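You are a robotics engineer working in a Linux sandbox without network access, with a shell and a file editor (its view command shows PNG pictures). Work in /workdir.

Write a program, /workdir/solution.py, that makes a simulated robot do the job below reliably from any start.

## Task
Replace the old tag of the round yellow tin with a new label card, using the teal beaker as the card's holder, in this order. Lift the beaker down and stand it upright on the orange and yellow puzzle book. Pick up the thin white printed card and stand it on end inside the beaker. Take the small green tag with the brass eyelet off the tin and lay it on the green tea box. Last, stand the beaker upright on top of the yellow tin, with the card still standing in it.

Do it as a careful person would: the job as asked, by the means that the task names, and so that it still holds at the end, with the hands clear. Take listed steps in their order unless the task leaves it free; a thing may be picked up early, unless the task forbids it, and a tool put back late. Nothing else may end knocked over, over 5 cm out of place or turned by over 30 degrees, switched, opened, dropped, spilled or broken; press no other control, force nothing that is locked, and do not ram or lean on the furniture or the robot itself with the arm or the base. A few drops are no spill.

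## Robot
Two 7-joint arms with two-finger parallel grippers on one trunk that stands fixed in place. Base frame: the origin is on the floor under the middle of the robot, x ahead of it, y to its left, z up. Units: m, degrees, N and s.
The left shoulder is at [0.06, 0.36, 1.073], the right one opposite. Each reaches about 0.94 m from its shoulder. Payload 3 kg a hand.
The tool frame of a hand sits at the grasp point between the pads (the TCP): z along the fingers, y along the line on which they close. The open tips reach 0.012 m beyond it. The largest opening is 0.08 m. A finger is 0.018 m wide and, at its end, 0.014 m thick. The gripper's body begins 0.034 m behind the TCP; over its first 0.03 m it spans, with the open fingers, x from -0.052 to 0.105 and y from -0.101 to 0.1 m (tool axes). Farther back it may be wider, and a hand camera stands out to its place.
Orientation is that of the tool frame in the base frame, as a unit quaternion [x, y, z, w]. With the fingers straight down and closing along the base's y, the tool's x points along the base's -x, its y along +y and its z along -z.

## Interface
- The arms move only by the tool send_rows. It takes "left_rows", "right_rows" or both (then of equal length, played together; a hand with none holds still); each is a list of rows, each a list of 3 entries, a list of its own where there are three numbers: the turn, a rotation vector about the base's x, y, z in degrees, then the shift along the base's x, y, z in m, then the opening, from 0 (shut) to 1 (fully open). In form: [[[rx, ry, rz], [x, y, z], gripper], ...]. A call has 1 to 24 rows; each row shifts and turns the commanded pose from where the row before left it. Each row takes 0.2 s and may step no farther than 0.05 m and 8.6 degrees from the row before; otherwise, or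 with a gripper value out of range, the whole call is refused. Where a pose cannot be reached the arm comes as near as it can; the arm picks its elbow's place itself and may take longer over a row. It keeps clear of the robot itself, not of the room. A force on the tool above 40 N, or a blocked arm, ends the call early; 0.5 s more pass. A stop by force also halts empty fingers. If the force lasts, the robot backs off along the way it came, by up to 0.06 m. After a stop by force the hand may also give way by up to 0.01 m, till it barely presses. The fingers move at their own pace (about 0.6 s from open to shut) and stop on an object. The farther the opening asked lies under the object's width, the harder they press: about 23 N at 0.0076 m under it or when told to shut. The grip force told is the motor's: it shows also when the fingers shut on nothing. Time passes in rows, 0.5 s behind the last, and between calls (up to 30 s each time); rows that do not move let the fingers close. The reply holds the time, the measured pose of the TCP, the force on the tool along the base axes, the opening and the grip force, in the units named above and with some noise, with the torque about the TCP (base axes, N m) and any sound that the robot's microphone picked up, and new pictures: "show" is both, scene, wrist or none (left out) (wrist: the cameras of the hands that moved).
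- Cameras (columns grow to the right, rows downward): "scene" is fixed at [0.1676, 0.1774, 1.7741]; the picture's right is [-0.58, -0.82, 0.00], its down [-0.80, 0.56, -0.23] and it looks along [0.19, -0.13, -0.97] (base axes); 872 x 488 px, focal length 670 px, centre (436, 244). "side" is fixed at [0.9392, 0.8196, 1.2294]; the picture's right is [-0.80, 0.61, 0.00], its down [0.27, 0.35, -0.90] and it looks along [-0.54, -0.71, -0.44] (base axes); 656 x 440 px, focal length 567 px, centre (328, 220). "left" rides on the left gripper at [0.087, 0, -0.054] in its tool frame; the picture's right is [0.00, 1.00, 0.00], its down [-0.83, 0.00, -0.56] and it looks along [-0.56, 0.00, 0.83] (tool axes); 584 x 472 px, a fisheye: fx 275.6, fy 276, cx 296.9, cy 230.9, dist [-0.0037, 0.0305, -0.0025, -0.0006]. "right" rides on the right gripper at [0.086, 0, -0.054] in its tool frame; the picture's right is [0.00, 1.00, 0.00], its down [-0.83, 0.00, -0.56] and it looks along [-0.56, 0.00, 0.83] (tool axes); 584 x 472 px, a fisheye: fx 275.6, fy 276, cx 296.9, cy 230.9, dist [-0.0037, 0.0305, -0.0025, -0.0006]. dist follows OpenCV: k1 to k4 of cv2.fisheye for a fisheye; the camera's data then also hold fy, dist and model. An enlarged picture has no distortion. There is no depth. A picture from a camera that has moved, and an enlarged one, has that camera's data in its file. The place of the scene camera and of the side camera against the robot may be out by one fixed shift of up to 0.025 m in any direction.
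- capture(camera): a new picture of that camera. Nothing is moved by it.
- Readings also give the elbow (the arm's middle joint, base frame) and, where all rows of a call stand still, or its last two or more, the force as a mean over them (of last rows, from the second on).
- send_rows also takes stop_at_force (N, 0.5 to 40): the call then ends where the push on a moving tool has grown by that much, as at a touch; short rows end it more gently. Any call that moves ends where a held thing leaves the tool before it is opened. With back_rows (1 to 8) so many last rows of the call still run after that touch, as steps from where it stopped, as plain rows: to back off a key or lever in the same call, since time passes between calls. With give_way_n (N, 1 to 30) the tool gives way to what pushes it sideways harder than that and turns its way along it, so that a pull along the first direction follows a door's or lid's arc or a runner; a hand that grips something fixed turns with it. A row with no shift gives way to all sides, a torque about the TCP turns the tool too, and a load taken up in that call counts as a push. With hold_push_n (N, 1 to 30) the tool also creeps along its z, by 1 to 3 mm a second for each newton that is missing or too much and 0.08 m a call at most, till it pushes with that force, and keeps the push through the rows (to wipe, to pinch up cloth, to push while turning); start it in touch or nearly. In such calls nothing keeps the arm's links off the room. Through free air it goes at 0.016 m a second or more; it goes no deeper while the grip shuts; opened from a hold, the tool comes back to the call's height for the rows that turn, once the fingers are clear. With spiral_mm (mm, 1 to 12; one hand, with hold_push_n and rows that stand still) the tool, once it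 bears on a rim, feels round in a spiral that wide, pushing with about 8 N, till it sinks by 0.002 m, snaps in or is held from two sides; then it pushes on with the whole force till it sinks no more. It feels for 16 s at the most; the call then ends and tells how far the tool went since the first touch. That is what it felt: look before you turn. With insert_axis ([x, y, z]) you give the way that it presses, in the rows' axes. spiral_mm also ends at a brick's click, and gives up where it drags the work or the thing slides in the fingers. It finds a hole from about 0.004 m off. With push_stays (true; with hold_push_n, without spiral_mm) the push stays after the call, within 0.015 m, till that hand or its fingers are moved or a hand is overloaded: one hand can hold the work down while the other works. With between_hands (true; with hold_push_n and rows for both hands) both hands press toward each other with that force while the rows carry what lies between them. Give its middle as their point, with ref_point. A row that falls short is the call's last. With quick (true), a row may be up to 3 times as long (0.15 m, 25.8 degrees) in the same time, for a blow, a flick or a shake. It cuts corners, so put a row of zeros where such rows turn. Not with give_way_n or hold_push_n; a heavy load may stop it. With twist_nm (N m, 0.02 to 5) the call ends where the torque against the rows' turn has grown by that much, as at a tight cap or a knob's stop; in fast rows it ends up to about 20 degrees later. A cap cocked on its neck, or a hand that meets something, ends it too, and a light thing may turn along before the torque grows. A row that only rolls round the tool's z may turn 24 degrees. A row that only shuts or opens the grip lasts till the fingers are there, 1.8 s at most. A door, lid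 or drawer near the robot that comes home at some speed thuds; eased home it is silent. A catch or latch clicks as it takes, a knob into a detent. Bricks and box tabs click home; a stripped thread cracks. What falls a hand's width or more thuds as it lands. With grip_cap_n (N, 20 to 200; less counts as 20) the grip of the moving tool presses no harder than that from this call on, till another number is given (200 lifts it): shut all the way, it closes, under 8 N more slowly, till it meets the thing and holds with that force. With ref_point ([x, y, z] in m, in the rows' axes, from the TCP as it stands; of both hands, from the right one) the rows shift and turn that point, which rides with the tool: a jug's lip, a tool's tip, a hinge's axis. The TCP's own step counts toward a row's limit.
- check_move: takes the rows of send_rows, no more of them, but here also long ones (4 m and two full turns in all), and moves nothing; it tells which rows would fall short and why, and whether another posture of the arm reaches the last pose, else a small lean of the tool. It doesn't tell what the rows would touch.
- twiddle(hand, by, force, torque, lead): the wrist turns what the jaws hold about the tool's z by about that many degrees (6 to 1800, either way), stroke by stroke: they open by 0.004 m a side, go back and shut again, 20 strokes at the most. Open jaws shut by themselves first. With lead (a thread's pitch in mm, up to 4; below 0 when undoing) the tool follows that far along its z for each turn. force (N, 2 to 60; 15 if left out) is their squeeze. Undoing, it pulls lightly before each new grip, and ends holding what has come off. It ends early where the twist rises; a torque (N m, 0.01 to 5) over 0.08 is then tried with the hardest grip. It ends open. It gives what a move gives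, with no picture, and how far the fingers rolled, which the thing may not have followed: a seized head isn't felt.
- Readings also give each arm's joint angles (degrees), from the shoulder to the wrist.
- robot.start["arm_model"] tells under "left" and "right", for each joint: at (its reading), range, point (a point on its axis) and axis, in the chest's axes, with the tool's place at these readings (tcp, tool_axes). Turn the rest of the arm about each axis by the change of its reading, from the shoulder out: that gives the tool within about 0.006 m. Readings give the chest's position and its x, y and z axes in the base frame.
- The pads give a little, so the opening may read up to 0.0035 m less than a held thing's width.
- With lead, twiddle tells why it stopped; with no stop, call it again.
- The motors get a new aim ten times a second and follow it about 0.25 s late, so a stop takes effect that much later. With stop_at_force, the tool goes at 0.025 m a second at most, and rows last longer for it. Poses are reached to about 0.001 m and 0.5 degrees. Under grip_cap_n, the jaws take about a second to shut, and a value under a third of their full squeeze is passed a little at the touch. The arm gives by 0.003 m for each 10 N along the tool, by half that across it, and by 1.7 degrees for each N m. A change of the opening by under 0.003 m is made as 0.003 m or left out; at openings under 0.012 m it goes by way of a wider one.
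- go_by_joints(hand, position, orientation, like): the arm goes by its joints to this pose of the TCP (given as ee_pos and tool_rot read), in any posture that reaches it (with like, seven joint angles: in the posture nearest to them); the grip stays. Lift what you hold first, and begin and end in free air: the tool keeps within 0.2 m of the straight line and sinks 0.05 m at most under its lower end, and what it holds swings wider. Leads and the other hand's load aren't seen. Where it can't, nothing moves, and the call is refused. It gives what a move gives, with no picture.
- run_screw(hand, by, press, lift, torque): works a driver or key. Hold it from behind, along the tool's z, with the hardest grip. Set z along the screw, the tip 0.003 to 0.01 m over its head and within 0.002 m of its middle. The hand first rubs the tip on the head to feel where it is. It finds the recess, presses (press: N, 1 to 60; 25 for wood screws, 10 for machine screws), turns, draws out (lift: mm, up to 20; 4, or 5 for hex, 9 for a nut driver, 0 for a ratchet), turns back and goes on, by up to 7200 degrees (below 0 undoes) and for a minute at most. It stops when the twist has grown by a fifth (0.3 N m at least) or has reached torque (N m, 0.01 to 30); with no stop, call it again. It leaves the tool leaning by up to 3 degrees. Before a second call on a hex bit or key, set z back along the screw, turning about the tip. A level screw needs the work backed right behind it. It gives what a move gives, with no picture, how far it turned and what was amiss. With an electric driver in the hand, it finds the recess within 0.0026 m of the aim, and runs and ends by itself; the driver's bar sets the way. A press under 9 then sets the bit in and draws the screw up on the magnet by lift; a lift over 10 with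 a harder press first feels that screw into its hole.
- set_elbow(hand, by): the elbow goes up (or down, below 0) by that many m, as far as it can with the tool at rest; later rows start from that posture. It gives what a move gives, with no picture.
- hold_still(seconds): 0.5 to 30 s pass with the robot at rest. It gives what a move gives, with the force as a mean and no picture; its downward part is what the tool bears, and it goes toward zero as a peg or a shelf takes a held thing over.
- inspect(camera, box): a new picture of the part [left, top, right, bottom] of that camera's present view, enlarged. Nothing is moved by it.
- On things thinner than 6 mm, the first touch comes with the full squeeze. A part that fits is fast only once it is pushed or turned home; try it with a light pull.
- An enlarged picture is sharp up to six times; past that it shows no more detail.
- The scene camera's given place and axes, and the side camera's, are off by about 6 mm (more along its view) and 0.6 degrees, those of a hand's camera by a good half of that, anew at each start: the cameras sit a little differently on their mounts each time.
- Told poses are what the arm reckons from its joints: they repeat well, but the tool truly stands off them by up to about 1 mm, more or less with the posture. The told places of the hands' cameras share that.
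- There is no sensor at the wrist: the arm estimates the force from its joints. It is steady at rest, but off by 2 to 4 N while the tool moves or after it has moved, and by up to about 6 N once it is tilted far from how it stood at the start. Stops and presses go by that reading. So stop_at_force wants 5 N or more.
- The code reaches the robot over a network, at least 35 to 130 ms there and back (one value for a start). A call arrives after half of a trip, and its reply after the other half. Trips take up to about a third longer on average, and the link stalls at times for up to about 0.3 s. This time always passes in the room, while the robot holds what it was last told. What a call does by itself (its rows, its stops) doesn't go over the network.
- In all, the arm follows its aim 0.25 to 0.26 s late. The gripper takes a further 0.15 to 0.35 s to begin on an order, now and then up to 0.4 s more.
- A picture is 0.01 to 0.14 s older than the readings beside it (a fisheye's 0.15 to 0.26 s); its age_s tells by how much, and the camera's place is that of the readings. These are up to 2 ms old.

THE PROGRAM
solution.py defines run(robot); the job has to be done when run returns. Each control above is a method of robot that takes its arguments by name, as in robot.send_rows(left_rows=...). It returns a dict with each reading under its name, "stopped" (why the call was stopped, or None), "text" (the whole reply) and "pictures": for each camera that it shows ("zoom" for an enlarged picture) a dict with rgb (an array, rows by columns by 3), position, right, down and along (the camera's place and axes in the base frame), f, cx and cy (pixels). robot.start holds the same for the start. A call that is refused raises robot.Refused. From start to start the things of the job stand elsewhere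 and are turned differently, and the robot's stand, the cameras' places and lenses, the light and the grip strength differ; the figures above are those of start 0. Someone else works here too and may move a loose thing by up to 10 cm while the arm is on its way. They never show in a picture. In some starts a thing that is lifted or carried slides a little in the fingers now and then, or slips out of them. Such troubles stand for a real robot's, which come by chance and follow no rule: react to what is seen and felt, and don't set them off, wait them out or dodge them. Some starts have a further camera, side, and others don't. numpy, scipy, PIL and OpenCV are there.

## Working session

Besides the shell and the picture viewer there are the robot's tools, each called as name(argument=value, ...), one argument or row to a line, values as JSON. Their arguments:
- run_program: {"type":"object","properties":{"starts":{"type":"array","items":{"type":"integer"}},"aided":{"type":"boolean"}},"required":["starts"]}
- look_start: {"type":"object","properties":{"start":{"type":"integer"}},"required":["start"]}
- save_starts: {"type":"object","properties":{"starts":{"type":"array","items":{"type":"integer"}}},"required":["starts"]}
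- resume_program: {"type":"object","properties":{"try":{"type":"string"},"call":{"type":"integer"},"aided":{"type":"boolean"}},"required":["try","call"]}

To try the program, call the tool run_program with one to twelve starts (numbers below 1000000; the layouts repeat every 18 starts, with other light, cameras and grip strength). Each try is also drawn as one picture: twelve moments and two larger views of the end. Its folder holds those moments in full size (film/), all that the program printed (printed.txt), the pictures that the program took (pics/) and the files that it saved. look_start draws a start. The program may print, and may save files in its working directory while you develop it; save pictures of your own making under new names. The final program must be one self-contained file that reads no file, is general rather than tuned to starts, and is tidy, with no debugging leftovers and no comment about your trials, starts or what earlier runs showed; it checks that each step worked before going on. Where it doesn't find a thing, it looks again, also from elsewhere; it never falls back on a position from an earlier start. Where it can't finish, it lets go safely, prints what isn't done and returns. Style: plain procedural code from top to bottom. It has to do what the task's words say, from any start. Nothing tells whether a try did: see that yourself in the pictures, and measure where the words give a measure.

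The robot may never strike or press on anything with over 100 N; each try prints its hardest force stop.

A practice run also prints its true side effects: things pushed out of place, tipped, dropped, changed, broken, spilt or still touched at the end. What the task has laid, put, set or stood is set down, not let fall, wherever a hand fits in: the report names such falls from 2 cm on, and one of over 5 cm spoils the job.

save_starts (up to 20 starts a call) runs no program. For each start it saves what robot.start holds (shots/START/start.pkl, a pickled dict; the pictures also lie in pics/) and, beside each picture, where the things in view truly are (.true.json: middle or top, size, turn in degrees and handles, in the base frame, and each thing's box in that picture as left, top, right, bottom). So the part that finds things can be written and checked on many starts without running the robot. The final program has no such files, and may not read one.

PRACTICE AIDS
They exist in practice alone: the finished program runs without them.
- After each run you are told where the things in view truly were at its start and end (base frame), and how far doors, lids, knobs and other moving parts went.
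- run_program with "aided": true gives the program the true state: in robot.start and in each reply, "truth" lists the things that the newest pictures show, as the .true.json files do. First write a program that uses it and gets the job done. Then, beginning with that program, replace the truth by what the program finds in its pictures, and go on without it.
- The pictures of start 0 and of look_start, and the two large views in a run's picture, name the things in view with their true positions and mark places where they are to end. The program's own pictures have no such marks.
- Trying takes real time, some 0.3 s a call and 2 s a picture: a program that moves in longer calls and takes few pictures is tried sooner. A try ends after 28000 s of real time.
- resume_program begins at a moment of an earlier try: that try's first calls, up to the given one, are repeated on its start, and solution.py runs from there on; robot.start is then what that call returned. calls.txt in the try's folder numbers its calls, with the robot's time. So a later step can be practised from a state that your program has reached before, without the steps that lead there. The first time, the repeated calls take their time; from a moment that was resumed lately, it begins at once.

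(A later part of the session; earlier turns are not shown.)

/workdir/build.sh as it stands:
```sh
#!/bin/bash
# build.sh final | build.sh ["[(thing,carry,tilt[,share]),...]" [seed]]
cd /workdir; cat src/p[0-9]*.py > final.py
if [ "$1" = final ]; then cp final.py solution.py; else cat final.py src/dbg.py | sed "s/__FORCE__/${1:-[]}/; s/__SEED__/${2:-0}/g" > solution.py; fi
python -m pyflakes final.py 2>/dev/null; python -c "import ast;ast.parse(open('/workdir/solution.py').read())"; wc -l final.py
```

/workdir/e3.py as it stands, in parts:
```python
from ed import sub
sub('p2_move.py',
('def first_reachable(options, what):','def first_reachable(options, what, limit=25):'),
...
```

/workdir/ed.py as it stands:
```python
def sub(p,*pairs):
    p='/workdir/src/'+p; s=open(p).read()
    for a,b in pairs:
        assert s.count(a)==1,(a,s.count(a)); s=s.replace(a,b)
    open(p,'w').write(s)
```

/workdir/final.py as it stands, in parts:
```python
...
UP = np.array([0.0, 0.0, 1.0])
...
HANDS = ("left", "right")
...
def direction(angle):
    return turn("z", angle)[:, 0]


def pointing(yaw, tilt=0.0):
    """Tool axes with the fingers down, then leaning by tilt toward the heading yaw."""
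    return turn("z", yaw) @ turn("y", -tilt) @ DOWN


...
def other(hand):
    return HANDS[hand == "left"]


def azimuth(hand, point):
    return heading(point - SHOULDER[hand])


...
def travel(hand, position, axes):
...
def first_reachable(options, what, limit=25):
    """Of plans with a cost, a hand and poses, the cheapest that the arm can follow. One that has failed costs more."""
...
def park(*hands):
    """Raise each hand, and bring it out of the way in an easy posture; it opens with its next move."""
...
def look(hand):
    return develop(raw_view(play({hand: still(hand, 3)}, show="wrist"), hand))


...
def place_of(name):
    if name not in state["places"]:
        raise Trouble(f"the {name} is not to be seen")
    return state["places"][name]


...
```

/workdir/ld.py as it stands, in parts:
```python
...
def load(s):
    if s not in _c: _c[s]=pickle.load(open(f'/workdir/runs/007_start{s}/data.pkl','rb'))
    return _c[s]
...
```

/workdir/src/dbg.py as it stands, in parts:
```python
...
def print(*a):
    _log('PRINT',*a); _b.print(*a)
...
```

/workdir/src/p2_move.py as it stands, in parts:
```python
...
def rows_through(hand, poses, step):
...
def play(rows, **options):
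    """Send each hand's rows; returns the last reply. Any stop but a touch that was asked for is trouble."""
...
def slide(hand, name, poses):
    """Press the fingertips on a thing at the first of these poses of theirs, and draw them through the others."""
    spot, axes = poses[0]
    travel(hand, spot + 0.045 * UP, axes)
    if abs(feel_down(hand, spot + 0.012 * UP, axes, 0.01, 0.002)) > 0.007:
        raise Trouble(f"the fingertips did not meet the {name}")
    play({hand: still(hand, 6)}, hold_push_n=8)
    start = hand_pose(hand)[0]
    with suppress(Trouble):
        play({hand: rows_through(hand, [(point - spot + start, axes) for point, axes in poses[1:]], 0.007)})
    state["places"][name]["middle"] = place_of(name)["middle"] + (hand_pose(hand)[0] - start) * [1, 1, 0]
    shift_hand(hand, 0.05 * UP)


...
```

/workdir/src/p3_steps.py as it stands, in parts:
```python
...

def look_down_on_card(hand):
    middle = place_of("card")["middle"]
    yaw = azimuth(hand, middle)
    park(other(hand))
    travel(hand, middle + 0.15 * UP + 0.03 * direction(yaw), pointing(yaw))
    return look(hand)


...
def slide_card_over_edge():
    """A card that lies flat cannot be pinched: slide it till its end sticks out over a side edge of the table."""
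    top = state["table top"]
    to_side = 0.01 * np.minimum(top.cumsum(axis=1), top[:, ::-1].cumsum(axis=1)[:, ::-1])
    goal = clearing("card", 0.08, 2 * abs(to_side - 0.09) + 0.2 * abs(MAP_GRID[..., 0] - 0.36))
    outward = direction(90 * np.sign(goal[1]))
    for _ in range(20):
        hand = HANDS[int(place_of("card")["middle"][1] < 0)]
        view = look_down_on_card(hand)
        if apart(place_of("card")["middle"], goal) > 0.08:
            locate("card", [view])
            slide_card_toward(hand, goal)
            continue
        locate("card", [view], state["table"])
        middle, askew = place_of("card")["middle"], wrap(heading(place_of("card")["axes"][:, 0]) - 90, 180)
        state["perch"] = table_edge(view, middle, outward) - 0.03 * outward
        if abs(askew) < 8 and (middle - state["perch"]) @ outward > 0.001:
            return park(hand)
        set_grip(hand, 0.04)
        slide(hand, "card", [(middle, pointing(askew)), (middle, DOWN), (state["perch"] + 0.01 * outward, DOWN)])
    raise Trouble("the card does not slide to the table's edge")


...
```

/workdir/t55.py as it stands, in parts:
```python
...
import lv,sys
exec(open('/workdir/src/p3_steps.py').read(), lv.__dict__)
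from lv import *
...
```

resume_program(
  try="055_start2",
  call=149,
  aided=true,
)

```text
start 2: the program ran to its end; ended at 401 s after 7 calls; force stops 0; side effects: code card is still touched; picture: runs/056_start2/film.png
truly, at the start (base frame, m): picnic beaker middle [0.48, 0.345, 0.755], turned -90.0 degrees; puzzle book middle [0.373, -0.324, 0.634], turned -82.0 degrees; code card middle [0.53, 0.125, 0.76], turned -90.0 degrees; tarp tab with an open eyelet middle [0.745, 0.151, 0.687], turned -90.0 degrees; tea box middle [0.48, 0.345, 0.667], turned -90.0 degrees; mint tin middle [0.745, 0.151, 0.655], turned -90.0 degrees; fan rotor middle [0.821, -0.319, 0.996], turned to 0.0 degrees (shut 0.0, open 360.0); cordless fan middle [0.822, -0.314, 0.867], turned -98.0 degrees; speaker key middle [0.762, -0.066, 0.716], slid to -0.0 (shut 0.0, open 0.003); candles box middle [0.53, 0.125, 0.695], turned -90.0 degrees
truly, at the end (base frame, m): picnic beaker middle [0.65, 0.36, 0.68], turned -88.0 degrees; puzzle book middle [0.36, -0.302, 0.634], turned -89.0 degrees; code card middle [0.312, -0.092, 0.63], turned -69.0 degrees; tarp tab with an open eyelet middle [0.745, 0.151, 0.687], turned -90.0 degrees; tea box middle [0.48, 0.345, 0.667], turned -90.0 degrees; mint tin middle [0.745, 0.151, 0.655], turned -90.0 degrees; card box middle [0.294, 0.043, 0.662], turned -115.0 degrees; snack packet middle [0.456, -0.154, 0.64], turned -67.0 degrees; low bamboo table middle [0.58, 0.045, 0.316], turned -90.0 degrees; candles box middle [0.53, 0.125, 0.695], turned -90.0 degrees; leather handbag middle [0.612, -0.343, 0.717], turned -140.0 degrees
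truly, parts that move: fan rotor turns from 0 (shut) to 360 (open) degrees: 0 at the start, 0 to 0 on the way, 0 at the end; speaker key slides from 0 (shut) to 3 (open) mm: -0 at the start, -0 to -0 on the way, -0 at the end; fan speed key slides from 0 (shut) to 3 (open) mm: -0 at the start, -0 to -0 on the way, -0 at the end
start [0.299, -0.1584, 0.6429] F [1.8, 0.8, 0.3] M [-0.1, 0.06, 0.1] [31.6, 46.1, 12.4, 154.3, 25.2, -21.8, 52.1] stopped in row 19 (right hand): the force on the tool changed by as much as was asked; the commanded pose now lies on the row's line, as far along as the tool got
pushed [0.299, -0.1583, 0.6428] F [0.9, 0.0, 8.6] M [-0.09, 0.15, 0.1] [31.4, 46.1, 12.5, 154.3, 25.1, -21.8, 52.1] None
0 [0.2993, -0.145, 0.643] F [0.9, -2.6, 11.2] M [0.01, -0.11, -0.09] [33.9, 45.7, 12.3, 152.9, 26.8, -20.2, 52.7] None
1 [0.2989, -0.1313, 0.6432] F [-0.2, -5.3, 10.8] M [0.08, -0.07, 0.07] [36.5, 45.5, 12.0, 151.5, 28.4, -18.5, 53.2] None
2 [0.299, -0.1178, 0.643] F [-0.5, -4.8, 10.2] M [0.04, -0.11, -0.09] [38.9, 45.2, 11.6, 150.1, 29.9, -16.9, 53.8] None
3 [0.2984, -0.1029, 0.6429] F [-0.2, -1.6, 10.9] M [-0.09, 0.01, 0.02] [41.8, 45.0, 11.0, 148.5, 31.4, -15.2, 54.5] None
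4 [0.299, -0.0897, 0.6428] F [0.7, -3.5, 11.7] M [-0.07, -0.03, -0.09] [44.3, 44.9, 10.1, 146.9, 32.6, -13.5, 55.0] None
```

```bash
cd /workdir && cat > solution.py <<'EOF'
import numpy as np
def run(robot):
    def show(tag, r):
        c=[t['centre'] for t in r.get('truth') or [] if t['name']=='code card']
        print(tag, r['time_s'], r['right_ee_pos'], 'F', r['right_wrist_force'], 'M', r['right_moment'], r['right_joint angles'], r['stopped'])
        return r
    r = robot.send_rows(right_rows=[[[0,0,0],[0,0,0],0]]*6, hold_push_n=8); show('pushed', r)
    r = show('plain', robot.send_rows(right_rows=[[[0,0,0],[0,0.0067,0],0]]*12))
    print(r['text'][:700])
    if r['stopped']:
        r = robot.send_rows(right_rows=[[[0,0,0],[0,0,0],0]]*6, hold_push_n=8); show('pushed', r)
        r = show('held', robot.send_rows(right_rows=[[[0,0,0],[0,0.0067,0],0]]*9, hold_push_n=8))
        print(r['text'][:700])
    r = robot.send_rows(right_rows=[[[0,0,0],[0,0,0],0]], show='both')
EOF
```

```text
(no output)
```

resume_program(
  try="055_start2",
  call=149,
  aided=true,
)

```text
start 2: the program ran to its end; ended at 401 s after 5 calls; force stops 1, the hardest at 40 N; side effects: code card is still touched; picture: runs/057_start2/film.png
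truly, at the start (base frame, m): picnic beaker middle [0.48, 0.345, 0.755], turned -90.0 degrees; puzzle book middle [0.373, -0.324, 0.634], turned -82.0 degrees; code card middle [0.53, 0.125, 0.76], turned -90.0 degrees; tarp tab with an open eyelet middle [0.745, 0.151, 0.687], turned -90.0 degrees; tea box middle [0.48, 0.345, 0.667], turned -90.0 degrees; mint tin middle [0.745, 0.151, 0.655], turned -90.0 degrees; fan rotor middle [0.821, -0.319, 0.996], turned to 0.0 degrees (shut 0.0, open 360.0); cordless fan middle [0.822, -0.314, 0.867], turned -98.0 degrees; speaker key middle [0.762, -0.066, 0.716], slid to -0.0 (shut 0.0, open 0.003); candles box middle [0.53, 0.125, 0.695], turned -90.0 degrees
truly, at the end (base frame, m): picnic beaker middle [0.65, 0.36, 0.68], turned -88.0 degrees; puzzle book middle [0.36, -0.302, 0.634], turned -89.0 degrees; code card middle [0.31, -0.083, 0.63], turned -69.0 degrees; tarp tab with an open eyelet middle [0.745, 0.151, 0.687], turned -90.0 degrees; tea box middle [0.48, 0.345, 0.667], turned -90.0 degrees; mint tin middle [0.745, 0.151, 0.655], turned -90.0 degrees; card box middle [0.294, 0.043, 0.662], turned -115.0 degrees; snack packet middle [0.456, -0.154, 0.64], turned -67.0 degrees; candles box middle [0.53, 0.125, 0.695], turned -90.0 degrees; low bamboo table middle [0.58, 0.045, 0.316], turned -90.0 degrees; leather handbag middle [0.612, -0.343, 0.717], turned -140.0 degrees
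truly, parts that move: fan rotor turns from 0 (shut) to 360 (open) degrees: 0 at the start, 0 to 0 on the way, 0 at the end; speaker key slides from 0 (shut) to 3 (open) mm: -0 at the start, -0 to -0 on the way, -0 at the end
pushed 394.4 [0.299, -0.1583, 0.6428] F [0.9, 0.0, 8.6] M [-0.09, 0.15, 0.1] [31.4, 46.1, 12.5, 154.3, 25.1, -21.8, 52.1] None
plain 396.2 [0.3001, -0.129, 0.643] F [1.0, -0.3, 0.3] M [-0.13, -0.09, -0.07] [36.7, 45.3, 11.9, 151.2, 28.5, -17.9, 53.1] stopped in row 6 (right hand): the force on the tool passed its limit at 40 N (the readings are from after the stop); the commanded pose is now the measured one
time_s: 396.2
left_ee_pos: [0.3498, 0.5002, 1.1501]
left_tool_rot: [-0.003, 1.0, 0.0, 0.0]
left_wrist_force: [-1.0, 0.7, 2.3]
left_moment: [-0.13, 0.05, -0.13]
left_opening: 0.0798
left_grip_force: 0.1
left_joint angles: [-21.3, -43.8, -3.5, 146.0, -2.5, 77.7, -23.0]
left_elbow: [-0.09, 0.3069, 1.358]
right_ee_pos: [0.3001, -0.129, 0.643]
right_tool_rot: [0.303, 0.953, 0.0, 0.0]
right_wrist_force: [1.0, -0.3, 0.3]
right_moment: [-0.13, -0.09, -0.07]
right_opening: 0.01
right_grip_force: 0.1
right_joint angles: [36.7, 45.3, 11.9, 151.2, 28.5, -17.9, 53.1]
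right_elbow: [0.276, -0.178, 1.2381]
right joints allow a turn about the tool's z of: [110.0, -360.0]
chest position: [-0.0, -0.0002, 1.072
pushed 398.0 [0.3002, -0.1291, 0.643] F [-0.1, -1.1, 7.0] M [-0.18, -0.07, -0.05] [36.6, 45.4, 12.0, 151.2, 28.5, -18.1, 53.1] None
held 400.5 [0.2997, -0.0693, 0.643] F [0.4, -3.6, 8.8] M [-0.11, -0.38, -0.17] [48.4, 44.7, 8.4, 144.4, 34.1, -10.6, 56.1] None
time_s: 400.5
left_ee_pos: [0.3497, 0.5002, 1.1501]
left_tool_rot: [-0.003, 1.0, 0.0, 0.0]
left_wrist_force: [-1.3, 0.6, 2.1]
left_moment: [-0.07, -0.02, -0.08]
left_opening: 0.0798
left_grip_force: 0.0
left_joint angles: [-21.3, -43.8, -3.5, 146.0, -2.5, 77.7, -23.0]
left_elbow: [-0.09, 0.3069, 1.358]
right_ee_pos: [0.2997, -0.0693, 0.643]
right_tool_rot: [0.303, 0.953, 0.0, 0.0]
right_wrist_force: [0.4, -3.6, 8.8]
right_moment: [-0.11, -0.38, -0.17]
right_opening: 0.0
right_grip_force: 0.1
right_joint angles: [48.4, 44.7, 8.4, 144.4, 34.1, -10.6, 56.1]
right_elbow: [0.2371, -0.142, 1.24]
right joints allow a turn about the tool's z of: [190.0, -360.0]
chest position: [-0.0001, -0.0002, 1.0
```

```bash
cd /workdir && python - <<'EOF'
from ed import sub
sub('p2_move.py',
('''        play({hand: rows_through(hand, [(point - spot + start, axes) for point, axes in poses[1:]], 0.007)})
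''','''        play({hand: rows_through(hand, [(point - spot + start, axes) for point, axes in poses[1:]], 0.007)}, hold_push_n=8)
'''))
EOF
./build.sh; grep -n "" runs/055_start2/calls.txt | sed -n 140,147p
```

```text
1483 final.py
140:140 368.9 s send_rows
141:141 370.8 s send_rows
142:142 373.9 s send_rows
143:143 375.0 s send_rows
144:144 377.1 s send_rows
145:145 378.3 s send_rows
146:146 383.9 s check_move
147:147 384.8 s send_rows
```

resume_program(
  try="055_start2",
  call=144,
  aided=true,
)

```text
start 2: the program ran to its end; ended at 839 s after 144 calls; force stops 0; side effects: none; picture: runs/058_start2/film.png
truly, at the start (base frame, m): picnic beaker middle [0.48, 0.345, 0.755], turned -90.0 degrees; puzzle book middle [0.373, -0.324, 0.634], turned -82.0 degrees; code card middle [0.53, 0.125, 0.76], turned -90.0 degrees; tarp tab with an open eyelet middle [0.745, 0.151, 0.687], turned -90.0 degrees; tea box middle [0.48, 0.345, 0.667], turned -90.0 degrees; mint tin middle [0.745, 0.151, 0.655], turned -90.0 degrees; fan rotor middle [0.821, -0.319, 0.996], turned to 0.0 degrees (shut 0.0, open 360.0); cordless fan middle [0.822, -0.314, 0.867], turned -98.0 degrees; speaker key middle [0.762, -0.066, 0.716], slid to -0.0 (shut 0.0, open 0.003); candles box middle [0.53, 0.125, 0.695], turned -90.0 degrees
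truly, at the end (base frame, m): picnic beaker middle [0.65, 0.36, 0.68], turned -88.0 degrees; puzzle book middle [0.36, -0.302, 0.634], turned -89.0 degrees; code card middle [0.311, -0.152, 0.63], turned -64.0 degrees; tarp tab with an open eyelet middle [0.745, 0.151, 0.687], turned -90.0 degrees; tea box middle [0.48, 0.345, 0.667], turned -90.0 degrees; mint tin middle [0.745, 0.151, 0.655], turned -90.0 degrees
truly, parts that move: fan rotor turns from 0 (shut) to 360 (open) degrees: 0 at the start, 0 to 0 on the way, 0 at the end; speaker key slides from 0 (shut) to 3 (open) mm: -0 at the start, -0 to -0 on the way, -0 at the end; fan speed key slides from 0 (shut) to 3 (open) mm: -0 at the start, -0 to -0 on the way, -0 at the end
Trouble: the right hand cannot reach [ 0.334 -0.133  0.782]
Trouble: the right hand cannot reach [ 0.334 -0.133  0.782]
Trouble: the right hand cannot reach [ 0.334 -0.133  0.781]
Trouble: the right hand cannot reach [ 0.334 -0.133  0.781]
Trouble: the right hand cannot reach [ 0.334 -0.133  0.781]
Trouble: the right hand cannot reach [ 0.334 -0.133  0.782]
Trouble: the right hand cannot reach [ 0.334 -0.133  0.781]
Trouble: the right hand cannot reach [ 0.334 -0.133  0.781]
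Trouble: the right hand cannot reach [ 0.334 -0.133  0.781]
Trouble: the right hand cannot reach [ 0.334 -0.133  0.781]
Not done: stand the beaker on the puzzle book
Not done: stand the card in the beaker
Not done: lay the tag on the tea box
Not done: stand the beaker on the tin
```

```bash
cd /workdir && awk '{t=substr($0,2,6)+0} t>=395 && t<=450' runs/058_start2/log.txt | grep -vE "search|VIEW|clearing" | sed -E 's/ +/ /g' | cut -c1-260 | head; grep -n "" runs/058_start2/calls.txt | sed -n 150,166p; grep -h "cannot reach" runs/0[3-5]*/log.txt | sed -E 's/^\[.{6}\] //' | cut -c1-70 | sort | uniq -c | sort -rn | head -20; python - <<'EOF'
import pickle
s=pickle.load(open('/workdir/shots/0/start.pkl','rb'))
for j in s['arm_model']['right']['joints'] if 'joints' in s['arm_model']['right'] else s['arm_model']['right'].items(): print(j)
EOF
```

```text
[ 402.1] park left right -> None at [0.3508 0.5 1.15 ] q [-22, -44, -3, 146, -2, 78, -23] F [1.4, 1.4, 1.7] o 0.0798 10.5s
[ 402.1] survey 0 -> None table 0.6310 book [ 0.359 -0.303 0.6355] yaw -89.6 lean 0.0 s 0.90 | tin [0.7438 0.1487 0.656 ] yaw -0.8 lean 0.0 s 0.66 | tea box [0.479 0.3438 0.6685] yaw 89.9 lean 0.0 s 0.78 | beaker [0.6497 0.3585 0.679 ] yaw -0.2 lean 0.0 s 0.98
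[ 402.1] park left -> None at [0.3508 0.5 1.15 ] q [-22, -44, -3, 146, -2, 78, -23] F [1.4, 1.4, 1.7] o 0.0798 0.0s
[ 437.0] PRINT Trouble: the right hand cannot reach [ 0.334 -0.133 0.782]
[ 437.9] set_grip right 0.08 -> 0.08 2.4s
[ 441.7] park left right -> None at [0.3506 0.5001 1.1501] q [-22, -44, -3, 146, -2, 78, -23] F [-0.2, 2.3, 0.6] o 0.0798 6.7s
150:150 389.7 s send_rows
151:151 392.1 s send_rows
152:152 393.4 s send_rows
153:153 396.7 s send_rows
154:154 397.9 s send_rows
155:155 400.6 s go_by_joints
156:156 402.1 s go_by_joints
157:157 435.1 s send_rows
158:158 436.2 s send_rows
159:159 437.0 s send_rows
160:160 437.9 s send_rows
161:161 439.3 s send_rows
162:162 441.7 s go_by_joints
163:163 446.4 s send_rows
164:164 447.6 s send_rows
165:165 450.6 s send_rows
166:166 452.7 s send_rows
      7 PRINT Trouble: the right hand cannot reach [ 0.334 -0.133  0.781]
      3 PRINT Trouble: the right hand cannot reach [ 0.334 -0.133  0.782]
      1 PRINT Trouble: the right hand cannot reach [0.621 0.249 0.91 ]
      1 PRINT Trouble: the right hand cannot reach [ 0.422 -0.372  0.725]
      1 PRINT Trouble: the right hand cannot reach [ 0.369 -0.324  0.718]
      1 PRINT Trouble: the left hand cannot reach [0.479 0.345 0.79 ]
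      1 PRINT Trouble: the left hand cannot reach [0.446 0.38  0.726]
      1 PRINT Trouble: the left hand cannot reach [ 0.422 -0.272  0.861]
('at', [28.79, 11.38, 5.01, 100.11, -1.05, 68.6, 34.08])
('range', [[-164.0, 164.0], [-99.0, 99.0], [-164.0, 164.0], [6.0, 174.0], [-164.0, 164.0], [-33.0, 179.0], [-209.0, 119.0]])
('point', [[0.06, -0.36, 0.0], [0.06, -0.36, 0.0], [0.1147, -0.33, 0.3098], [0.1818, -0.2849, 0.2936], [0.5036, -0.0689, 0.2299], [0.5036, -0.0689, 0.2299], [0.5764, -0.0196, 0.1228]])
('axis', [[0.0, 0.0, 1.0], [-0.4816, 0.8764, 0.0], [0.173, 0.095, 0.9803], [-0.5548, 0.8318, 0.0172], [0.7708, 0.5217, -0.3657], [-0.5604, 0.8282, 0.0001], [-0.0008, -0.0004, -1.0]])
('slides', [False, False, False, False, False, False, False])
('tcp', [0.5764, -0.0197, 0.0228])
('tool_axes', [[-1.0, -0.0001, 0.0008], [-0.0001, 1.0, -0.0004], [-0.0008, -0.0004, -1.0]])
```

```bash
cd /workdir && grep -H "is no longer in the fingers" runs/0[1-5]*/log.txt | sed -E 's/runs\/([0-9]+)_start([0-9]+).*the (\w+) is no longer.*/\3 \2/' | sort | uniq -c | awk '{a[$2]=a[$2]" "$3} END{for(k in a) print k":"a[k]}'; ls -d runs/0[1-5]* | wc -l; python - <<'EOF'
from ed import sub
sub('p3_steps.py',
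('''def look_down_on_card(hand):
    middle = place_of("card")["middle"]
    yaw = azimuth(hand, middle)
    park(other(hand))
    travel(hand, middle + 0.15 * UP + 0.03 * direction(yaw), pointing(yaw))
    return look(hand)
''','''def pose_over_card(hand):
    middle = place_of("card")["middle"]
    yaw = azimuth(hand, middle)
    return middle + 0.15 * UP + 0.03 * direction(yaw), pointing(yaw)


def look_down_on_card(hand):
    park(other(hand))
    travel(hand, *pose_over_card(hand))
    return look(hand)
'''),
('''        hand = HANDS[int(place_of("card")["middle"][1] < 0)]
''','''        far_hand = HANDS[int(place_of("card")["middle"][1] > 0)]
        options = [{"hand": hand, "poses": [pose_over_card(hand)] * 2, "cost": 0.5 * (hand == far_hand)} for hand in HANDS]
        hand = first_reachable(options, "card")["hand"]
'''))
EOF
./build.sh
```

```text
tag: 100 11 112 12 13 5 63 9
beaker: 12 122 13 17 3 5
card: 9
174
1489 final.py
```

resume_program(
  try="055_start2",
  call=144,
  aided=true,
)

```text
start 2: the program ran to its end; ended at 922 s after 265 calls; force stops 3, the hardest at 40 N; side effects: none; picture: runs/059_start2/film.png
truly, at the start (base frame, m): picnic beaker middle [0.48, 0.345, 0.755], turned -90.0 degrees; puzzle book middle [0.373, -0.324, 0.634], turned -82.0 degrees; code card middle [0.53, 0.125, 0.76], turned -90.0 degrees; tarp tab with an open eyelet middle [0.745, 0.151, 0.687], turned -90.0 degrees; tea box middle [0.48, 0.345, 0.667], turned -90.0 degrees; mint tin middle [0.745, 0.151, 0.655], turned -90.0 degrees; fan rotor middle [0.821, -0.319, 0.996], turned to 0.0 degrees (shut 0.0, open 360.0); cordless fan middle [0.822, -0.314, 0.867], turned -98.0 degrees; speaker key middle [0.762, -0.066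, 0.716], slid to -0.0 (shut 0.0, open 0.003); candles box middle [0.53, 0.125, 0.695], turned -90.0 degrees
truly, at the end (base frame, m): picnic beaker middle [0.745, 0.151, 0.73], turned -105.0 degrees; puzzle book middle [0.36, -0.302, 0.634], turned -89.0 degrees; code card middle [0.744, 0.151, 0.735], turned -4.0 degrees; tarp tab with an open eyelet middle [0.48, 0.345, 0.712], turned -90.0 degrees; tea box middle [0.48, 0.345, 0.667], turned -90.0 degrees; mint tin middle [0.745, 0.151, 0.655], turned -90.0 degrees
truly, parts that move: fan rotor turns from 0 (shut) to 360 (open) degrees: 0 at the start, 0 to 0 on the way, 0 at the end; speaker key slides from 0 (shut) to 3 (open) mm: -0 at the start, -0 to -0 on the way, -0 at the end; fan speed key slides from 0 (shut) to 3 (open) mm: -0 at the start, -0 to -0 on the way, -0 at the end
```

```bash
cd /workdir && ls && cat sm.sh cl.sh build.sh && ./sm.sh 059
```

```text
build.sh
cl.sh
corr.pkl
corr2.pkl
cs.sh
dev
e1.py
e2.py
e3.py
ed.py
ev.py
fcorr.pkl
final.py
ld.py
lst.py
lv.py
mont.py
pics
px.pkl
runs
shots
sm.sh
solution.py
solution_run039.py
solution_run043.py
src
src_run043
src_run052
start0
t1.py
t10.py
t11.py
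t12.py
t13.py
t14.py
t15.py
t16.py
t17.py
t2.py
t20.py
t21.py
t22.py
t23.py
t24.py
t3.py
t30.py
t31.py
t32.py
t33.py
t34.py
t4.py
t40.py
t41.py
t42.py
t43.py
t44.py
t45.py
t46.py
t5.py
t50.py
t51.py
t52.py
t53.py
t54.py
t55.py
t56.py
t57.py
t58.py
t59.py
t6.py
t60.py
t61.py
t62.py
t7.py
t8.py
t9.py
v
vis0.py
#!/bin/bash
# short summary of runs: sm.sh 010
for d in $(ls -d /workdir/runs/$1_start* | sort -V); do echo "== $(basename $d)"; grep -E "PRINT|40 N|left the tool|SOUND|Traceback|Error|FORCED|REFUSED" $d/log.txt | cut -c1-170; done
#!/bin/bash
# cl.sh dir from to : compact log between times
awk -v a=$2 -v b=$3 '{t=substr($0,2,6)+0} /^\[/ && t>=a && t<=b' /workdir/runs/$1/log.txt | grep -vE "^\[.{6}\] (search|VIEW|park|clearing)" | sed -E 's/ q \[[^]]*\]//; s/z\[[^]]*\]y\[[^]]*\]//; s/ [0-9.]+s$//; s/ +/ /g' | cut -c1-${4:-150}
#!/bin/bash
# build.sh final | build.sh ["[(thing,carry,tilt[,share]),...]" [seed]]
cd /workdir; cat src/p[0-9]*.py > final.py
if [ "$1" = final ]; then cp final.py solution.py; else cat final.py src/dbg.py | sed "s/__FORCE__/${1:-[]}/; s/__SEED__/${2:-0}/g" > solution.py; fi
python -m pyflakes final.py 2>/dev/null; python -c "import ast;ast.parse(open('/workdir/solution.py').read())"; wc -l final.py
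== 059_start2
[ 506.5] STOP call 48 stopped in row 18 (left hand): the force on the tool passed its limit at 40 N (the readings are from after the
[ 542.3] STOP call 64 stopped in row 15 (left hand): the force on the tool passed its limit at 40 N (the readings are from after the
[ 590.1] STOP call 89 stopped in row 11 (left hand): the force on the tool passed its limit at 40 N (the readings are from after the
```

```bash
cd /workdir && cat src/p2_move.py
```

```text
def height_map(skip=None):
    """The clutter, with the things of the job where they were last seen."""
    heights = state["clutter"].copy()
    for name, pose in state["places"].items():
        corners = corners_of(name, pose)
        under = footprint(corners)
        if name != skip:
            heights[under] = np.maximum(heights[under], corners[:, 2].max())
    return heights


def hand_points(opening=None):
    """Points on the underside of the hand in tool axes; with the fingers, if their opening is given."""
    body = np.mgrid[-0.05:0.051:0.02, -0.1:0.101:0.02, -0.064:-0.033:0.03].reshape(3, -1).T
    camera = np.mgrid[0.065:0.106:0.02, -0.04:0.041:0.02, -0.084:-0.033:0.05].reshape(3, -1).T
    parts = [body, camera, lathe((0.055, -0.1), (0.06, -0.16), (0.06, -0.22))[::4]]
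    if opening is not None:
        parts.append([[x, side * (opening / 2 + y), z] for x in (-0.009, 0.009) for side in (-1, 1)
                      for y, z in ((0, 0.011), (0.014, 0.011), (0.027, -0.022))])
    return np.vstack(parts)


def free_space(skip):
    """For each voxel over the map, how far off the nearest thing is; below zero inside things."""
    heights = height_map(skip)
    heights[~state["table top"] & (heights <= state["table"])] = 0.0
    solid = state["table"] + 0.01 * np.arange(-4.5, 40) < heights[..., None]
    return 0.01 * np.where(solid, 0.5 - ndimage.distance_transform_edt(solid), ndimage.distance_transform_edt(~solid) - 0.5)


def crowding(space, position, axes, opening=None):
    """A cost that grows as the hand comes near to things, and is prohibitive where it would run into them."""
    index = (hand_points(opening) @ axes.T + position - np.r_[MAP_CORNER, state["table"] - 0.045]) / 0.01
    room = ndimage.map_coordinates(space, index.T, order=1, mode="nearest")
    return 120 * max(0.0, 0.025 - room.min()) + 400 * np.maximum(0.0, -room).sum() + 100 * (room.min() < -0.014)


def clearing(skip, inset, costs):
    """The spot at least so far inside the table's edge that has the most room, less a cost for each cell."""
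    top = state["table top"]
    bare = (height_map(skip) < state["table"] + 0.025) & ~footprint(corners_of("book", place_of("book")))
    room = 0.01 * ndimage.distance_transform_edt(~top | bare)
    worth = np.where(0.01 * ndimage.distance_transform_edt(top) >= inset, np.minimum(room, 0.14) - costs, -np.inf)
    return MAP_GRID[np.unravel_index(worth.argmax(), MAP_SIZE)] + state["table"] * UP


def sliding_effort(name, goal):
    """For each cell, how hard it is to slide the thing from there to the goal with a hand on its top."""
    def overlap(heights, points):
        return np.maximum(0, heights[cells(MAP_GRID[:, :, None] + points)] - points[:, 2]).sum(axis=2)

    heights, levels = ndimage.maximum_filter(height_map(name), 3), corners_of(name, place_of(name))[:, 2]
    of_hand = np.min([overlap(heights - levels.max(), hand_points() @ pointing(yaw).T + 0.006 * UP)
                      for yaw in range(0, 360, 30)], axis=0)
    of_thing = overlap(np.where(state["table top"], heights - levels.min(), 0.03), lathe((0.025, 0.004), (0.05, 0.004))[::4])
    toll, effort = 0.01 + 200 * (of_hand + of_thing), np.full(MAP_SIZE, 1e9)
    effort[cells(goal)] = 0
    for _ in range(200):
        effort = np.minimum(effort, ndimage.grey_erosion(effort, structure=-np.hypot(*np.mgrid[-1:2, -1:2])) + toll)
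    return effort


def downhill(effort, start, count):
    """So many steps from a point toward where the effort is zero."""
    way, neighbours = [start], 0.01 * np.mgrid[-1:2, -1:2, :1].reshape(3, -1).T
    for _ in range(count):
        way.append(way[-1] + neighbours[effort[cells(way[-1] + neighbours)].argmin()])
    return np.array(way)


# ---------------------------------------------------------------- moving

def hand_pose(hand):
    readings = state["readings"]
    return np.array(readings[hand + "_ee_pos"]), Rotation.from_quat(readings[hand + "_tool_rot"]).as_matrix()


def opening_of(hand):
    return state["readings"][hand + "_opening"]


def holds(hand):
    return bool(state["held"]) and state["held"]["hand"] == hand


def other(hand):
    return HANDS[hand == "left"]


def azimuth(hand, point):
    return heading(point - SHOULDER[hand])


def stretch(hand, *points):
    """A cost for points that are awkwardly near to the shoulder or far from it."""
    return np.max([abs(apart(point, SHOULDER[hand]) - 0.58) for point in points], axis=0)


def row(hand, start, goal, share=1.0):
    spin = Rotation.from_matrix(goal[1] @ start[1].T).as_rotvec(degrees=True)
    return [(spin * share).tolist(), ((goal[0] - start[0]) * share).tolist(), state["grip"][hand]]


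def still(hand, count):
    return [[[0, 0, 0], [0, 0, 0], state["grip"][hand]]] * count


def rows_through(hand, poses, step):
    rows = []
    for start, goal in zip([hand_pose(hand)] + poses, poses):
        spin, shift, _ = row(hand, start, goal)
        count = int(np.ceil(max(np.linalg.norm(shift) / step, np.linalg.norm(spin) / 7, 0.5)))
        rows += [row(hand, start, goal, 1 / count)] * count
    return rows


def play(rows, **options):
    """Send each hand's rows; returns the last reply. Any stop but a touch that was asked for is trouble."""
    length = max(len(each) for each in rows.values())
    rows = {hand: each + still(hand, length - len(each)) for hand, each in rows.items()}
    for first in range(0, length, 24):
        batch = {hand + "_rows": each[first:first + 24] for hand, each in rows.items()}
        reply = state["robot"].send_rows(**batch, **options)
        state["readings"].update(reply)
        stopped, held = reply["stopped"] or "", state["held"]
        if held and ("left the tool" in stopped or opening_of(held["hand"]) < max(held["width"] - 0.006, 0.00025)):
            state["held"] = None
            raise Trouble(f"the {held['name']} is no longer in the fingers")
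        if "stop_at_force" in options and "force" in stopped:
            break
        if stopped:
            raise Trouble(stopped)
    return reply


def move(hand, position, axes=None, step=0.035, feel=None):
    """A straight move. With feel (N) it ends at a touch, and tells whether there was one."""
    goal = position, hand_pose(hand)[1] if axes is None else axes
    options = {"stop_at_force": feel} if feel else {}
    for _ in range(2):
        if play({hand: rows_through(hand, [goal], step)}, **options)["stopped"]:
            return True
        if is_at(hand, goal):
            return False
    raise Trouble(f"the {hand} hand cannot reach {np.round(position, 3)}")


def is_at(hand, pose):
    spin, shift, _ = row(hand, hand_pose(hand), pose)
    return np.linalg.norm(shift) < 0.005 and np.linalg.norm(spin) < 2.5


def shift_hand(hand, by, **options):
    return move(hand, hand_pose(hand)[0] + by, **options)


def route(hand, position, axes, bow):
    """A way to a pose that passes above everything, bowed sideways by so much; a load stays as low as it can.

    Returns a cost, which is low for a low way over the bare table, and the positions and axes.
    """
    start, start_axes = hand_pose(hand)
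    points = hand_points(opening_of(hand))
    if holds(hand):
        points = np.vstack([points, corners_of(state["held"]["name"], state["held"])])
    spin = Rotation.from_matrix(axes @ start_axes.T).as_rotvec()
    count = int(max(apart(start, position) / 0.013, np.degrees(np.linalg.norm(spin)) / 3.3) / 2 + 1) * 2
    shares = np.linspace(0, 1, count + 1)[:, None]
    spots = start + shares * (position - start) + bow * np.sin(np.pi * shares) * np.cross(UP, position - start)
    turns = Rotation.from_rotvec(shares * spin).as_matrix() @ start_axes
    heights = ndimage.maximum_filter(height_map(), 3)
    swept = points @ turns.transpose(0, 2, 1) + (spots * [1, 1, 0])[:, None]
    levels = ndimage.maximum_filter1d((heights[cells(swept)] - swept[..., 2]).max(axis=1), 5) + 0.025
    near_goal = apart(spots, position) < 0.17  # what stands at the goal may have been moved meanwhile
    levels = np.maximum(levels, near_goal * (position[2] - 0.02) if holds(hand) else spots[:, 2])
    levels[[0, -1]] = np.maximum(levels[[0, -1]], spots[[0, -1], 2])
    spots[:, 2] = (levels - 0.012 * count * abs(shares - shares.T)).max(axis=1)
    below = ndimage.maximum_filter(np.minimum(heights, state["table"] + 0.04), 5)
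    brink = ~ndimage.binary_erosion(state["table top"], iterations=8)
    return (spots[:, 2] + (below + 0.2 * brink)[cells(spots)]).mean() + 0.03 * abs(bow), spots, turns


def travel(hand, position, axes):
    bows = np.linspace(-0.24, 0.24, 13) if holds(hand) else [0.0]
    _, spots, turns = min((route(hand, position, axes, bow) for bow in bows), key=lambda way: way[0])
    if spots[0, 2] > hand_pose(hand)[0][2] + 0.002:
        move(hand, spots[0])
    play({hand: rows_through(hand, list(zip(spots[2::2], turns[2::2])), 0.04)})
    for goal in (spots[-1], position):
        if not is_at(hand, (goal, axes)):
            move(hand, goal, axes)


def reachable(hand, poses):
    path = [hand_pose(hand)] + poses
    try:
        reply = state["robot"].check_move(**{hand + "_rows": [row(hand, a, b) for a, b in zip(path, path[1:])]})
    except state["robot"].Refused:
        return False
    return "every row is in reach" in reply["text"]


def first_reachable(options, what, limit=25):
    """Of plans with a cost, a hand and poses, the cheapest that the arm can follow. One that has failed costs more."""
    for plan, failed in product(options, state["failed"]):
        grasps = zip(plan["poses"][1], failed["poses"][1])
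        if plan["hand"] == failed["hand"] and all(np.allclose(*pair, atol=0.03) for pair in grasps):
            plan["cost"] += 1.0
    for plan in sorted(options, key=lambda plan: plan["cost"])[:80]:
        if plan["cost"] < limit and reachable(plan["hand"], plan["poses"]):
            state["plans"].append(plan)
            return plan
    raise Trouble(f"no hand can get at the {what}")


def change_posture(hand, position, axes, like):
    with suppress(state["robot"].Refused):
        state["readings"].update(state["robot"].go_by_joints(
            hand=hand, position=position.tolist(), orientation=Rotation.from_matrix(axes).as_quat().tolist(), like=like))


def flip_wrist(hand):
    """Bend the wrist the other way, with the tool a little higher."""
    *arm, roll, bend, spin = state["readings"][hand + "_joint angles"]
    shift_hand(hand, 0.04 * UP)
    change_posture(hand, *hand_pose(hand), [*arm, wrap(roll + 180), -bend, wrap(spin + 180)])


def park(*hands):
    """Raise each hand, and bring it out of the way in an easy posture; it opens with its next move."""
    for hand in hands:
        for share in (0.0, 0.25, 0.5, 1.0):
            position, axes = hand_pose(hand)
            if is_at(hand, (PARK[hand], DOWN)):
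                break
            inward = max(0.0, apart(position, SHOULDER[hand]) - 0.7) * direction(azimuth(hand, position))
            above = np.r_[position[:2] - inward[:2], max(position[2], 1.02)]
            if share or position[2] < 1.0:
                play({hand: rows_through(hand, [(above, axes), (above + share * (PARK[hand] - above), axes)], 0.04)})
            change_posture(hand, PARK[hand], DOWN, EASY_POSTURE[hand])
        if not is_at(hand, (PARK[hand], DOWN)):
            move(hand, PARK[hand], DOWN)
        state["grip"][hand] = 1.0


def set_grip(hand, opening):
    """Returns how far the fingers stand apart afterwards."""
    state["grip"][hand] = opening / 0.08
    play({hand: still(hand, 1)})
    return opening_of(hand)


def in_hand(hand, pose, position, axes):
    """A thing's pose in tool axes, if the hand takes it at this position."""
    return {"hand": hand, "from": (position, axes),
            "axes": axes.T @ pose["axes"], "middle": (pose["middle"] - position) @ axes}


def take_hold(hand, name):
    held = in_hand(hand, state["places"].pop(name), *hand_pose(hand))
    state["held"] = {**held, "name": name, "width": opening_of(hand)}


def let_go(opening):
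    held, state["held"] = state["held"], None
    position, axes = hand_pose(held["hand"])
    state["places"][held["name"]] = {"axes": axes @ held["axes"], "middle": position + axes @ held["middle"]}
    set_grip(held["hand"], opening)


def feel_down(hand, position, axes, beyond, step):
    """Go down to a touch that is expected at this position, or so far beyond; returns how high above it the hand ends.

    The force reading drifts, so an early touch counts only if the hand then gets no lower.
    """
    last = np.inf
    while move(hand, position - beyond * UP, axes, step=step, feel=6):
        height = hand_pose(hand)[0][2] - position[2]
        if height < 0.003 or last - height < 0.0015:
            break
        last = height
    return hand_pose(hand)[0][2] - position[2]


def set_down(hand, position, axes):
    """Lower the load to where the hand would be at this position; tells whether it has come to rest there.

    A load that touches down much too early has slid in the fingers, and is noted as hanging that much lower.
    """
    held = state["held"]
    slack, beyond, step = LANDING[held["name"]]
    move(hand, position + (slack + 0.003) * UP, axes, step=0.012)
    height = feel_down(hand, position, axes, beyond, step)
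    if 0.011 < height < slack:
        held["middle"] = held["middle"] - height * UP @ axes
    return -0.007 < height < min(slack, 0.011)


def slide(hand, name, poses):
    """Press the fingertips on a thing at the first of these poses of theirs, and draw them through the others."""
    spot, axes = poses[0]
    travel(hand, spot + 0.045 * UP, axes)
    if abs(feel_down(hand, spot + 0.012 * UP, axes, 0.01, 0.002)) > 0.007:
        raise Trouble(f"the fingertips did not meet the {name}")
    play({hand: still(hand, 6)}, hold_push_n=8)
    start = hand_pose(hand)[0]
    with suppress(Trouble):
        play({hand: rows_through(hand, [(point - spot + start, axes) for point, axes in poses[1:]], 0.007)}, hold_push_n=8)
    state["places"][name]["middle"] = place_of(name)["middle"] + (hand_pose(hand)[0] - start) * [1, 1, 0]
    shift_hand(hand, 0.05 * UP)


def put_down(position, axes):
    """Put the held thing down with the hand at this pose, or else on whatever is under it, and let go."""
    hand, width, rests = state["held"]["hand"], state["held"]["width"], False
    with suppress(Trouble):
        travel(hand, position + 0.03 * UP, axes)
        rests = set_down(hand, position, axes)
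    if state["held"] and not rests:
        with suppress(Trouble):
            move(hand, np.r_[hand_pose(hand)[0][:2], state["table"]], step=0.004, feel=6)
    if state["held"]:
        let_go(min(0.08, width + 0.02))


# ---------------------------------------------------------------- looking

def without(view, corners):
    """The view, less the part that this body hides."""
    free = view["colours"]["free"] * ~ndimage.maximum_filter(silhouette(view, corners), 13)
    return {**view, "colours": {**view["colours"], "free": free}}


def past_load(view):
    return without(view, corners_of(state["held"]["name"], state["held"]) @ view["tool"].T + view["tcp"])


def look(hand):
    return develop(raw_view(play({hand: still(hand, 3)}, show="wrist"), hand))


def around(middle, reach, height):
    return np.array([middle - [reach, reach, height], middle + [reach, reach, height]])


def locate(name, views, level=None):
    """Find a thing again in close views, near where it was last seen; tells whether it has stayed there.

    Where the level of its middle is known, only its place on that level is looked for.
    """
    last = place_of(name)
    if name == "tag" and lies_on_tea_box(0.06):
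        locate("tea box", views)
        find_tag_on_tea_box(views, 0.6)
    else:
        model = "tea box top" if name == "tea box" else name
        turns = ([np.eye(3)] if upright(last) else LYING) if name == "beaker" else None
        box = around(last["middle"], 0.12, 0.02) if level is None else around(np.r_[last["middle"][:2], level], 0.12, 0.0)
        pose = search(model, views[-1:], box, turns, last=last)
        if not pose or pose["score"] < 0.45:
            raise Trouble(f"the {name} is not where it was")
        if len(views) > 1 and likeness(model, views[:1], pose["axes"], pose["middle"][None], 0.005)[0] > 0.45:
            pose = max((fit(model, views, guess["axes"], guess["middle"], level is not None) for guess in (pose, last)),
                       key=lambda fitted: fitted["score"])
        state["places"][name] = pose
    return apart(place_of(name)["middle"], last["middle"]) < 0.02


def locate_beaker(views):
    """As locate; a beaker on the book or the tin mirrors their colour, so its level is taken from them."""
    levels = [top_of(support)[2] + 0.0495 for support in FOOTING if stands_on(support, 0.06)]
    return locate("beaker", views, levels[0] if levels else None)


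def survey_views(round_number):
    """Pictures of the whole table from high up, from new places each round."""
    aside = np.array([(0, 0, 0), (0, 0.04, -0.04), (-0.04, -0.05, 0)][round_number % 3])
    views = []
    park(*HANDS)
    for stop in SURVEY:
        play({hand: rows_through(hand, [(position + aside, pointing(0, tilt))], 0.04)
              for hand, (position, tilt) in stop.items()})
        reply = play({hand: still(hand, 3) for hand in HANDS}, show="wrist")
        views += [raw_view(reply, hand) for hand in HANDS]
    park(*HANDS)
    return views


def slab(low, high):
    """The part of the workspace between two heights."""
    return np.array([[*WORKSPACE[0, :2], low], [*WORKSPACE[1, :2], high]])


def calibrate(views):
    """Learn the hand cameras' true places and colours, and the table's height, from the survey's pictures."""
    def learn(turns):
        for hand in HANDS:
            own = [view for view in views if view["hand"] == hand]
            own[0]["axes"] = turns[hand].T @ own[0]["told axes"]
            state["cameras"][hand] = {"turn": turns[hand], "shift": camera_shift(own), "cast": colour_cast(own)}
        for view in views:
            develop(view)

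    learn({hand: np.eye(3) for hand in HANDS})
    book = search("book", views, WORKSPACE, TURNS["book"][::2])
    if not book or book["score"] < 0.4:
        raise Trouble("the book is not to be seen")
    card = search("card", views, slab(book["middle"][2], book["middle"][2] + 0.2))
    learn(camera_turns(views, {"book": book, "card": card} if card and card["score"] > 0.7 else {"book": book}))
    state["table"] = fit("book", views, book["axes"], book["middle"])["middle"][2] - ON_TABLE["book"]
    state["clutter"] = np.full(MAP_SIZE, state["table"])


def survey(round_number):
    """Find all things of the job anew, and map what stands round them."""
    views = survey_views(round_number)
    if state["table"] is None:
        calibrate(views)
    views, table, places = [develop(view) for view in views], state["table"], {}

    def find(name, low, high, least, turns=None, taken=()):
        spheres = [(places[each]["middle"], radius) for each, radius in taken if each in places]
        pose = search(name, views, slab(low, high), turns, spheres, state["places"].get(name) if name in ON_TABLE else None)
        if pose and pose["score"] > max(least, places.get(name, {"score": 0})["score"]):
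            places[name] = pose

    for name, height in ON_TABLE.items():
        find(name, table + height, table + height, 0.4, taken=[("book", 0.1)])
    find("beaker", table + 0.04, table + 0.14, 0.45, [np.eye(3)], [("tea box", 0.055)])
    find("beaker", table + 0.02, table + 0.05, 0.5, LYING, [("tea box", 0.06)])
    find("card", table - 0.005, table + 0.2, 0.8)
    find("tag", table - 0.005, table + 0.1, 0.6, taken=[("tea box", 0.065)])
    state["places"] = places
    if "tag" not in places and "tea box" in places:
        find_tag_on_tea_box(views, 0.4)
    clutter, state["table top"] = carve(views, table, places.get("book"))
    clutter = np.where(state["clutter"] > table + 0.02, np.minimum(clutter, state["clutter"]), clutter)
    for name, pose in places.items():
        corners = corners_of(name, pose)
        near = footprint(corners, 2 if name in ("book", "tea box", "beaker") else 1)
        clutter[near] = np.minimum(clutter[near], state["clutter"][near] if name != "card" else corners[:, 2].min())
        if name == "card" and pose["middle"][2] > table + 0.03:
            state["stand"] = corners
    if state["stand"] is not None:
        clutter[footprint(state["stand"])] = state["stand"][:, 2].min()
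    state["clutter"] = clutter


def find_tag_on_tea_box(views, least):
    """Green on green, the tag shows by its eyelet alone."""
    eyelet = search("eyelet", views, around(top_of("tea box") + TAG_BASE * UP, 0.05, 0.0))
    state["places"].pop("tag", None)
    if eyelet and eyelet["score"] > least:
        state["places"]["tag"] = eyelet


def place_of(name):
    if name not in state["places"]:
        raise Trouble(f"the {name} is not to be seen")
    return state["places"][name]


def top_of(name):
    pose = place_of(name)
    return np.r_[pose["middle"][:2], corners_of(name, pose)[:, 2].max()]


def upright(pose):
    return lean(pose["axes"][:, 2]) < 45


def rests_on(name, height, support, within):
    """Is the thing's middle that high above the support's top, and within that distance of its middle?"""
    if name not in state["places"] or support not in state["places"]:
        return False
    middle, top = place_of(name)["middle"], top_of(support)
    return abs(middle[2] - height - top[2]) < 0.015 and apart(middle, top) < within


def stands_on(support, within):
    return rests_on("beaker", 0.05, support, within) and upright(place_of("beaker"))


def lies_on_tea_box(within):
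    return rests_on("tag", TAG_BASE, "tea box", within)
```

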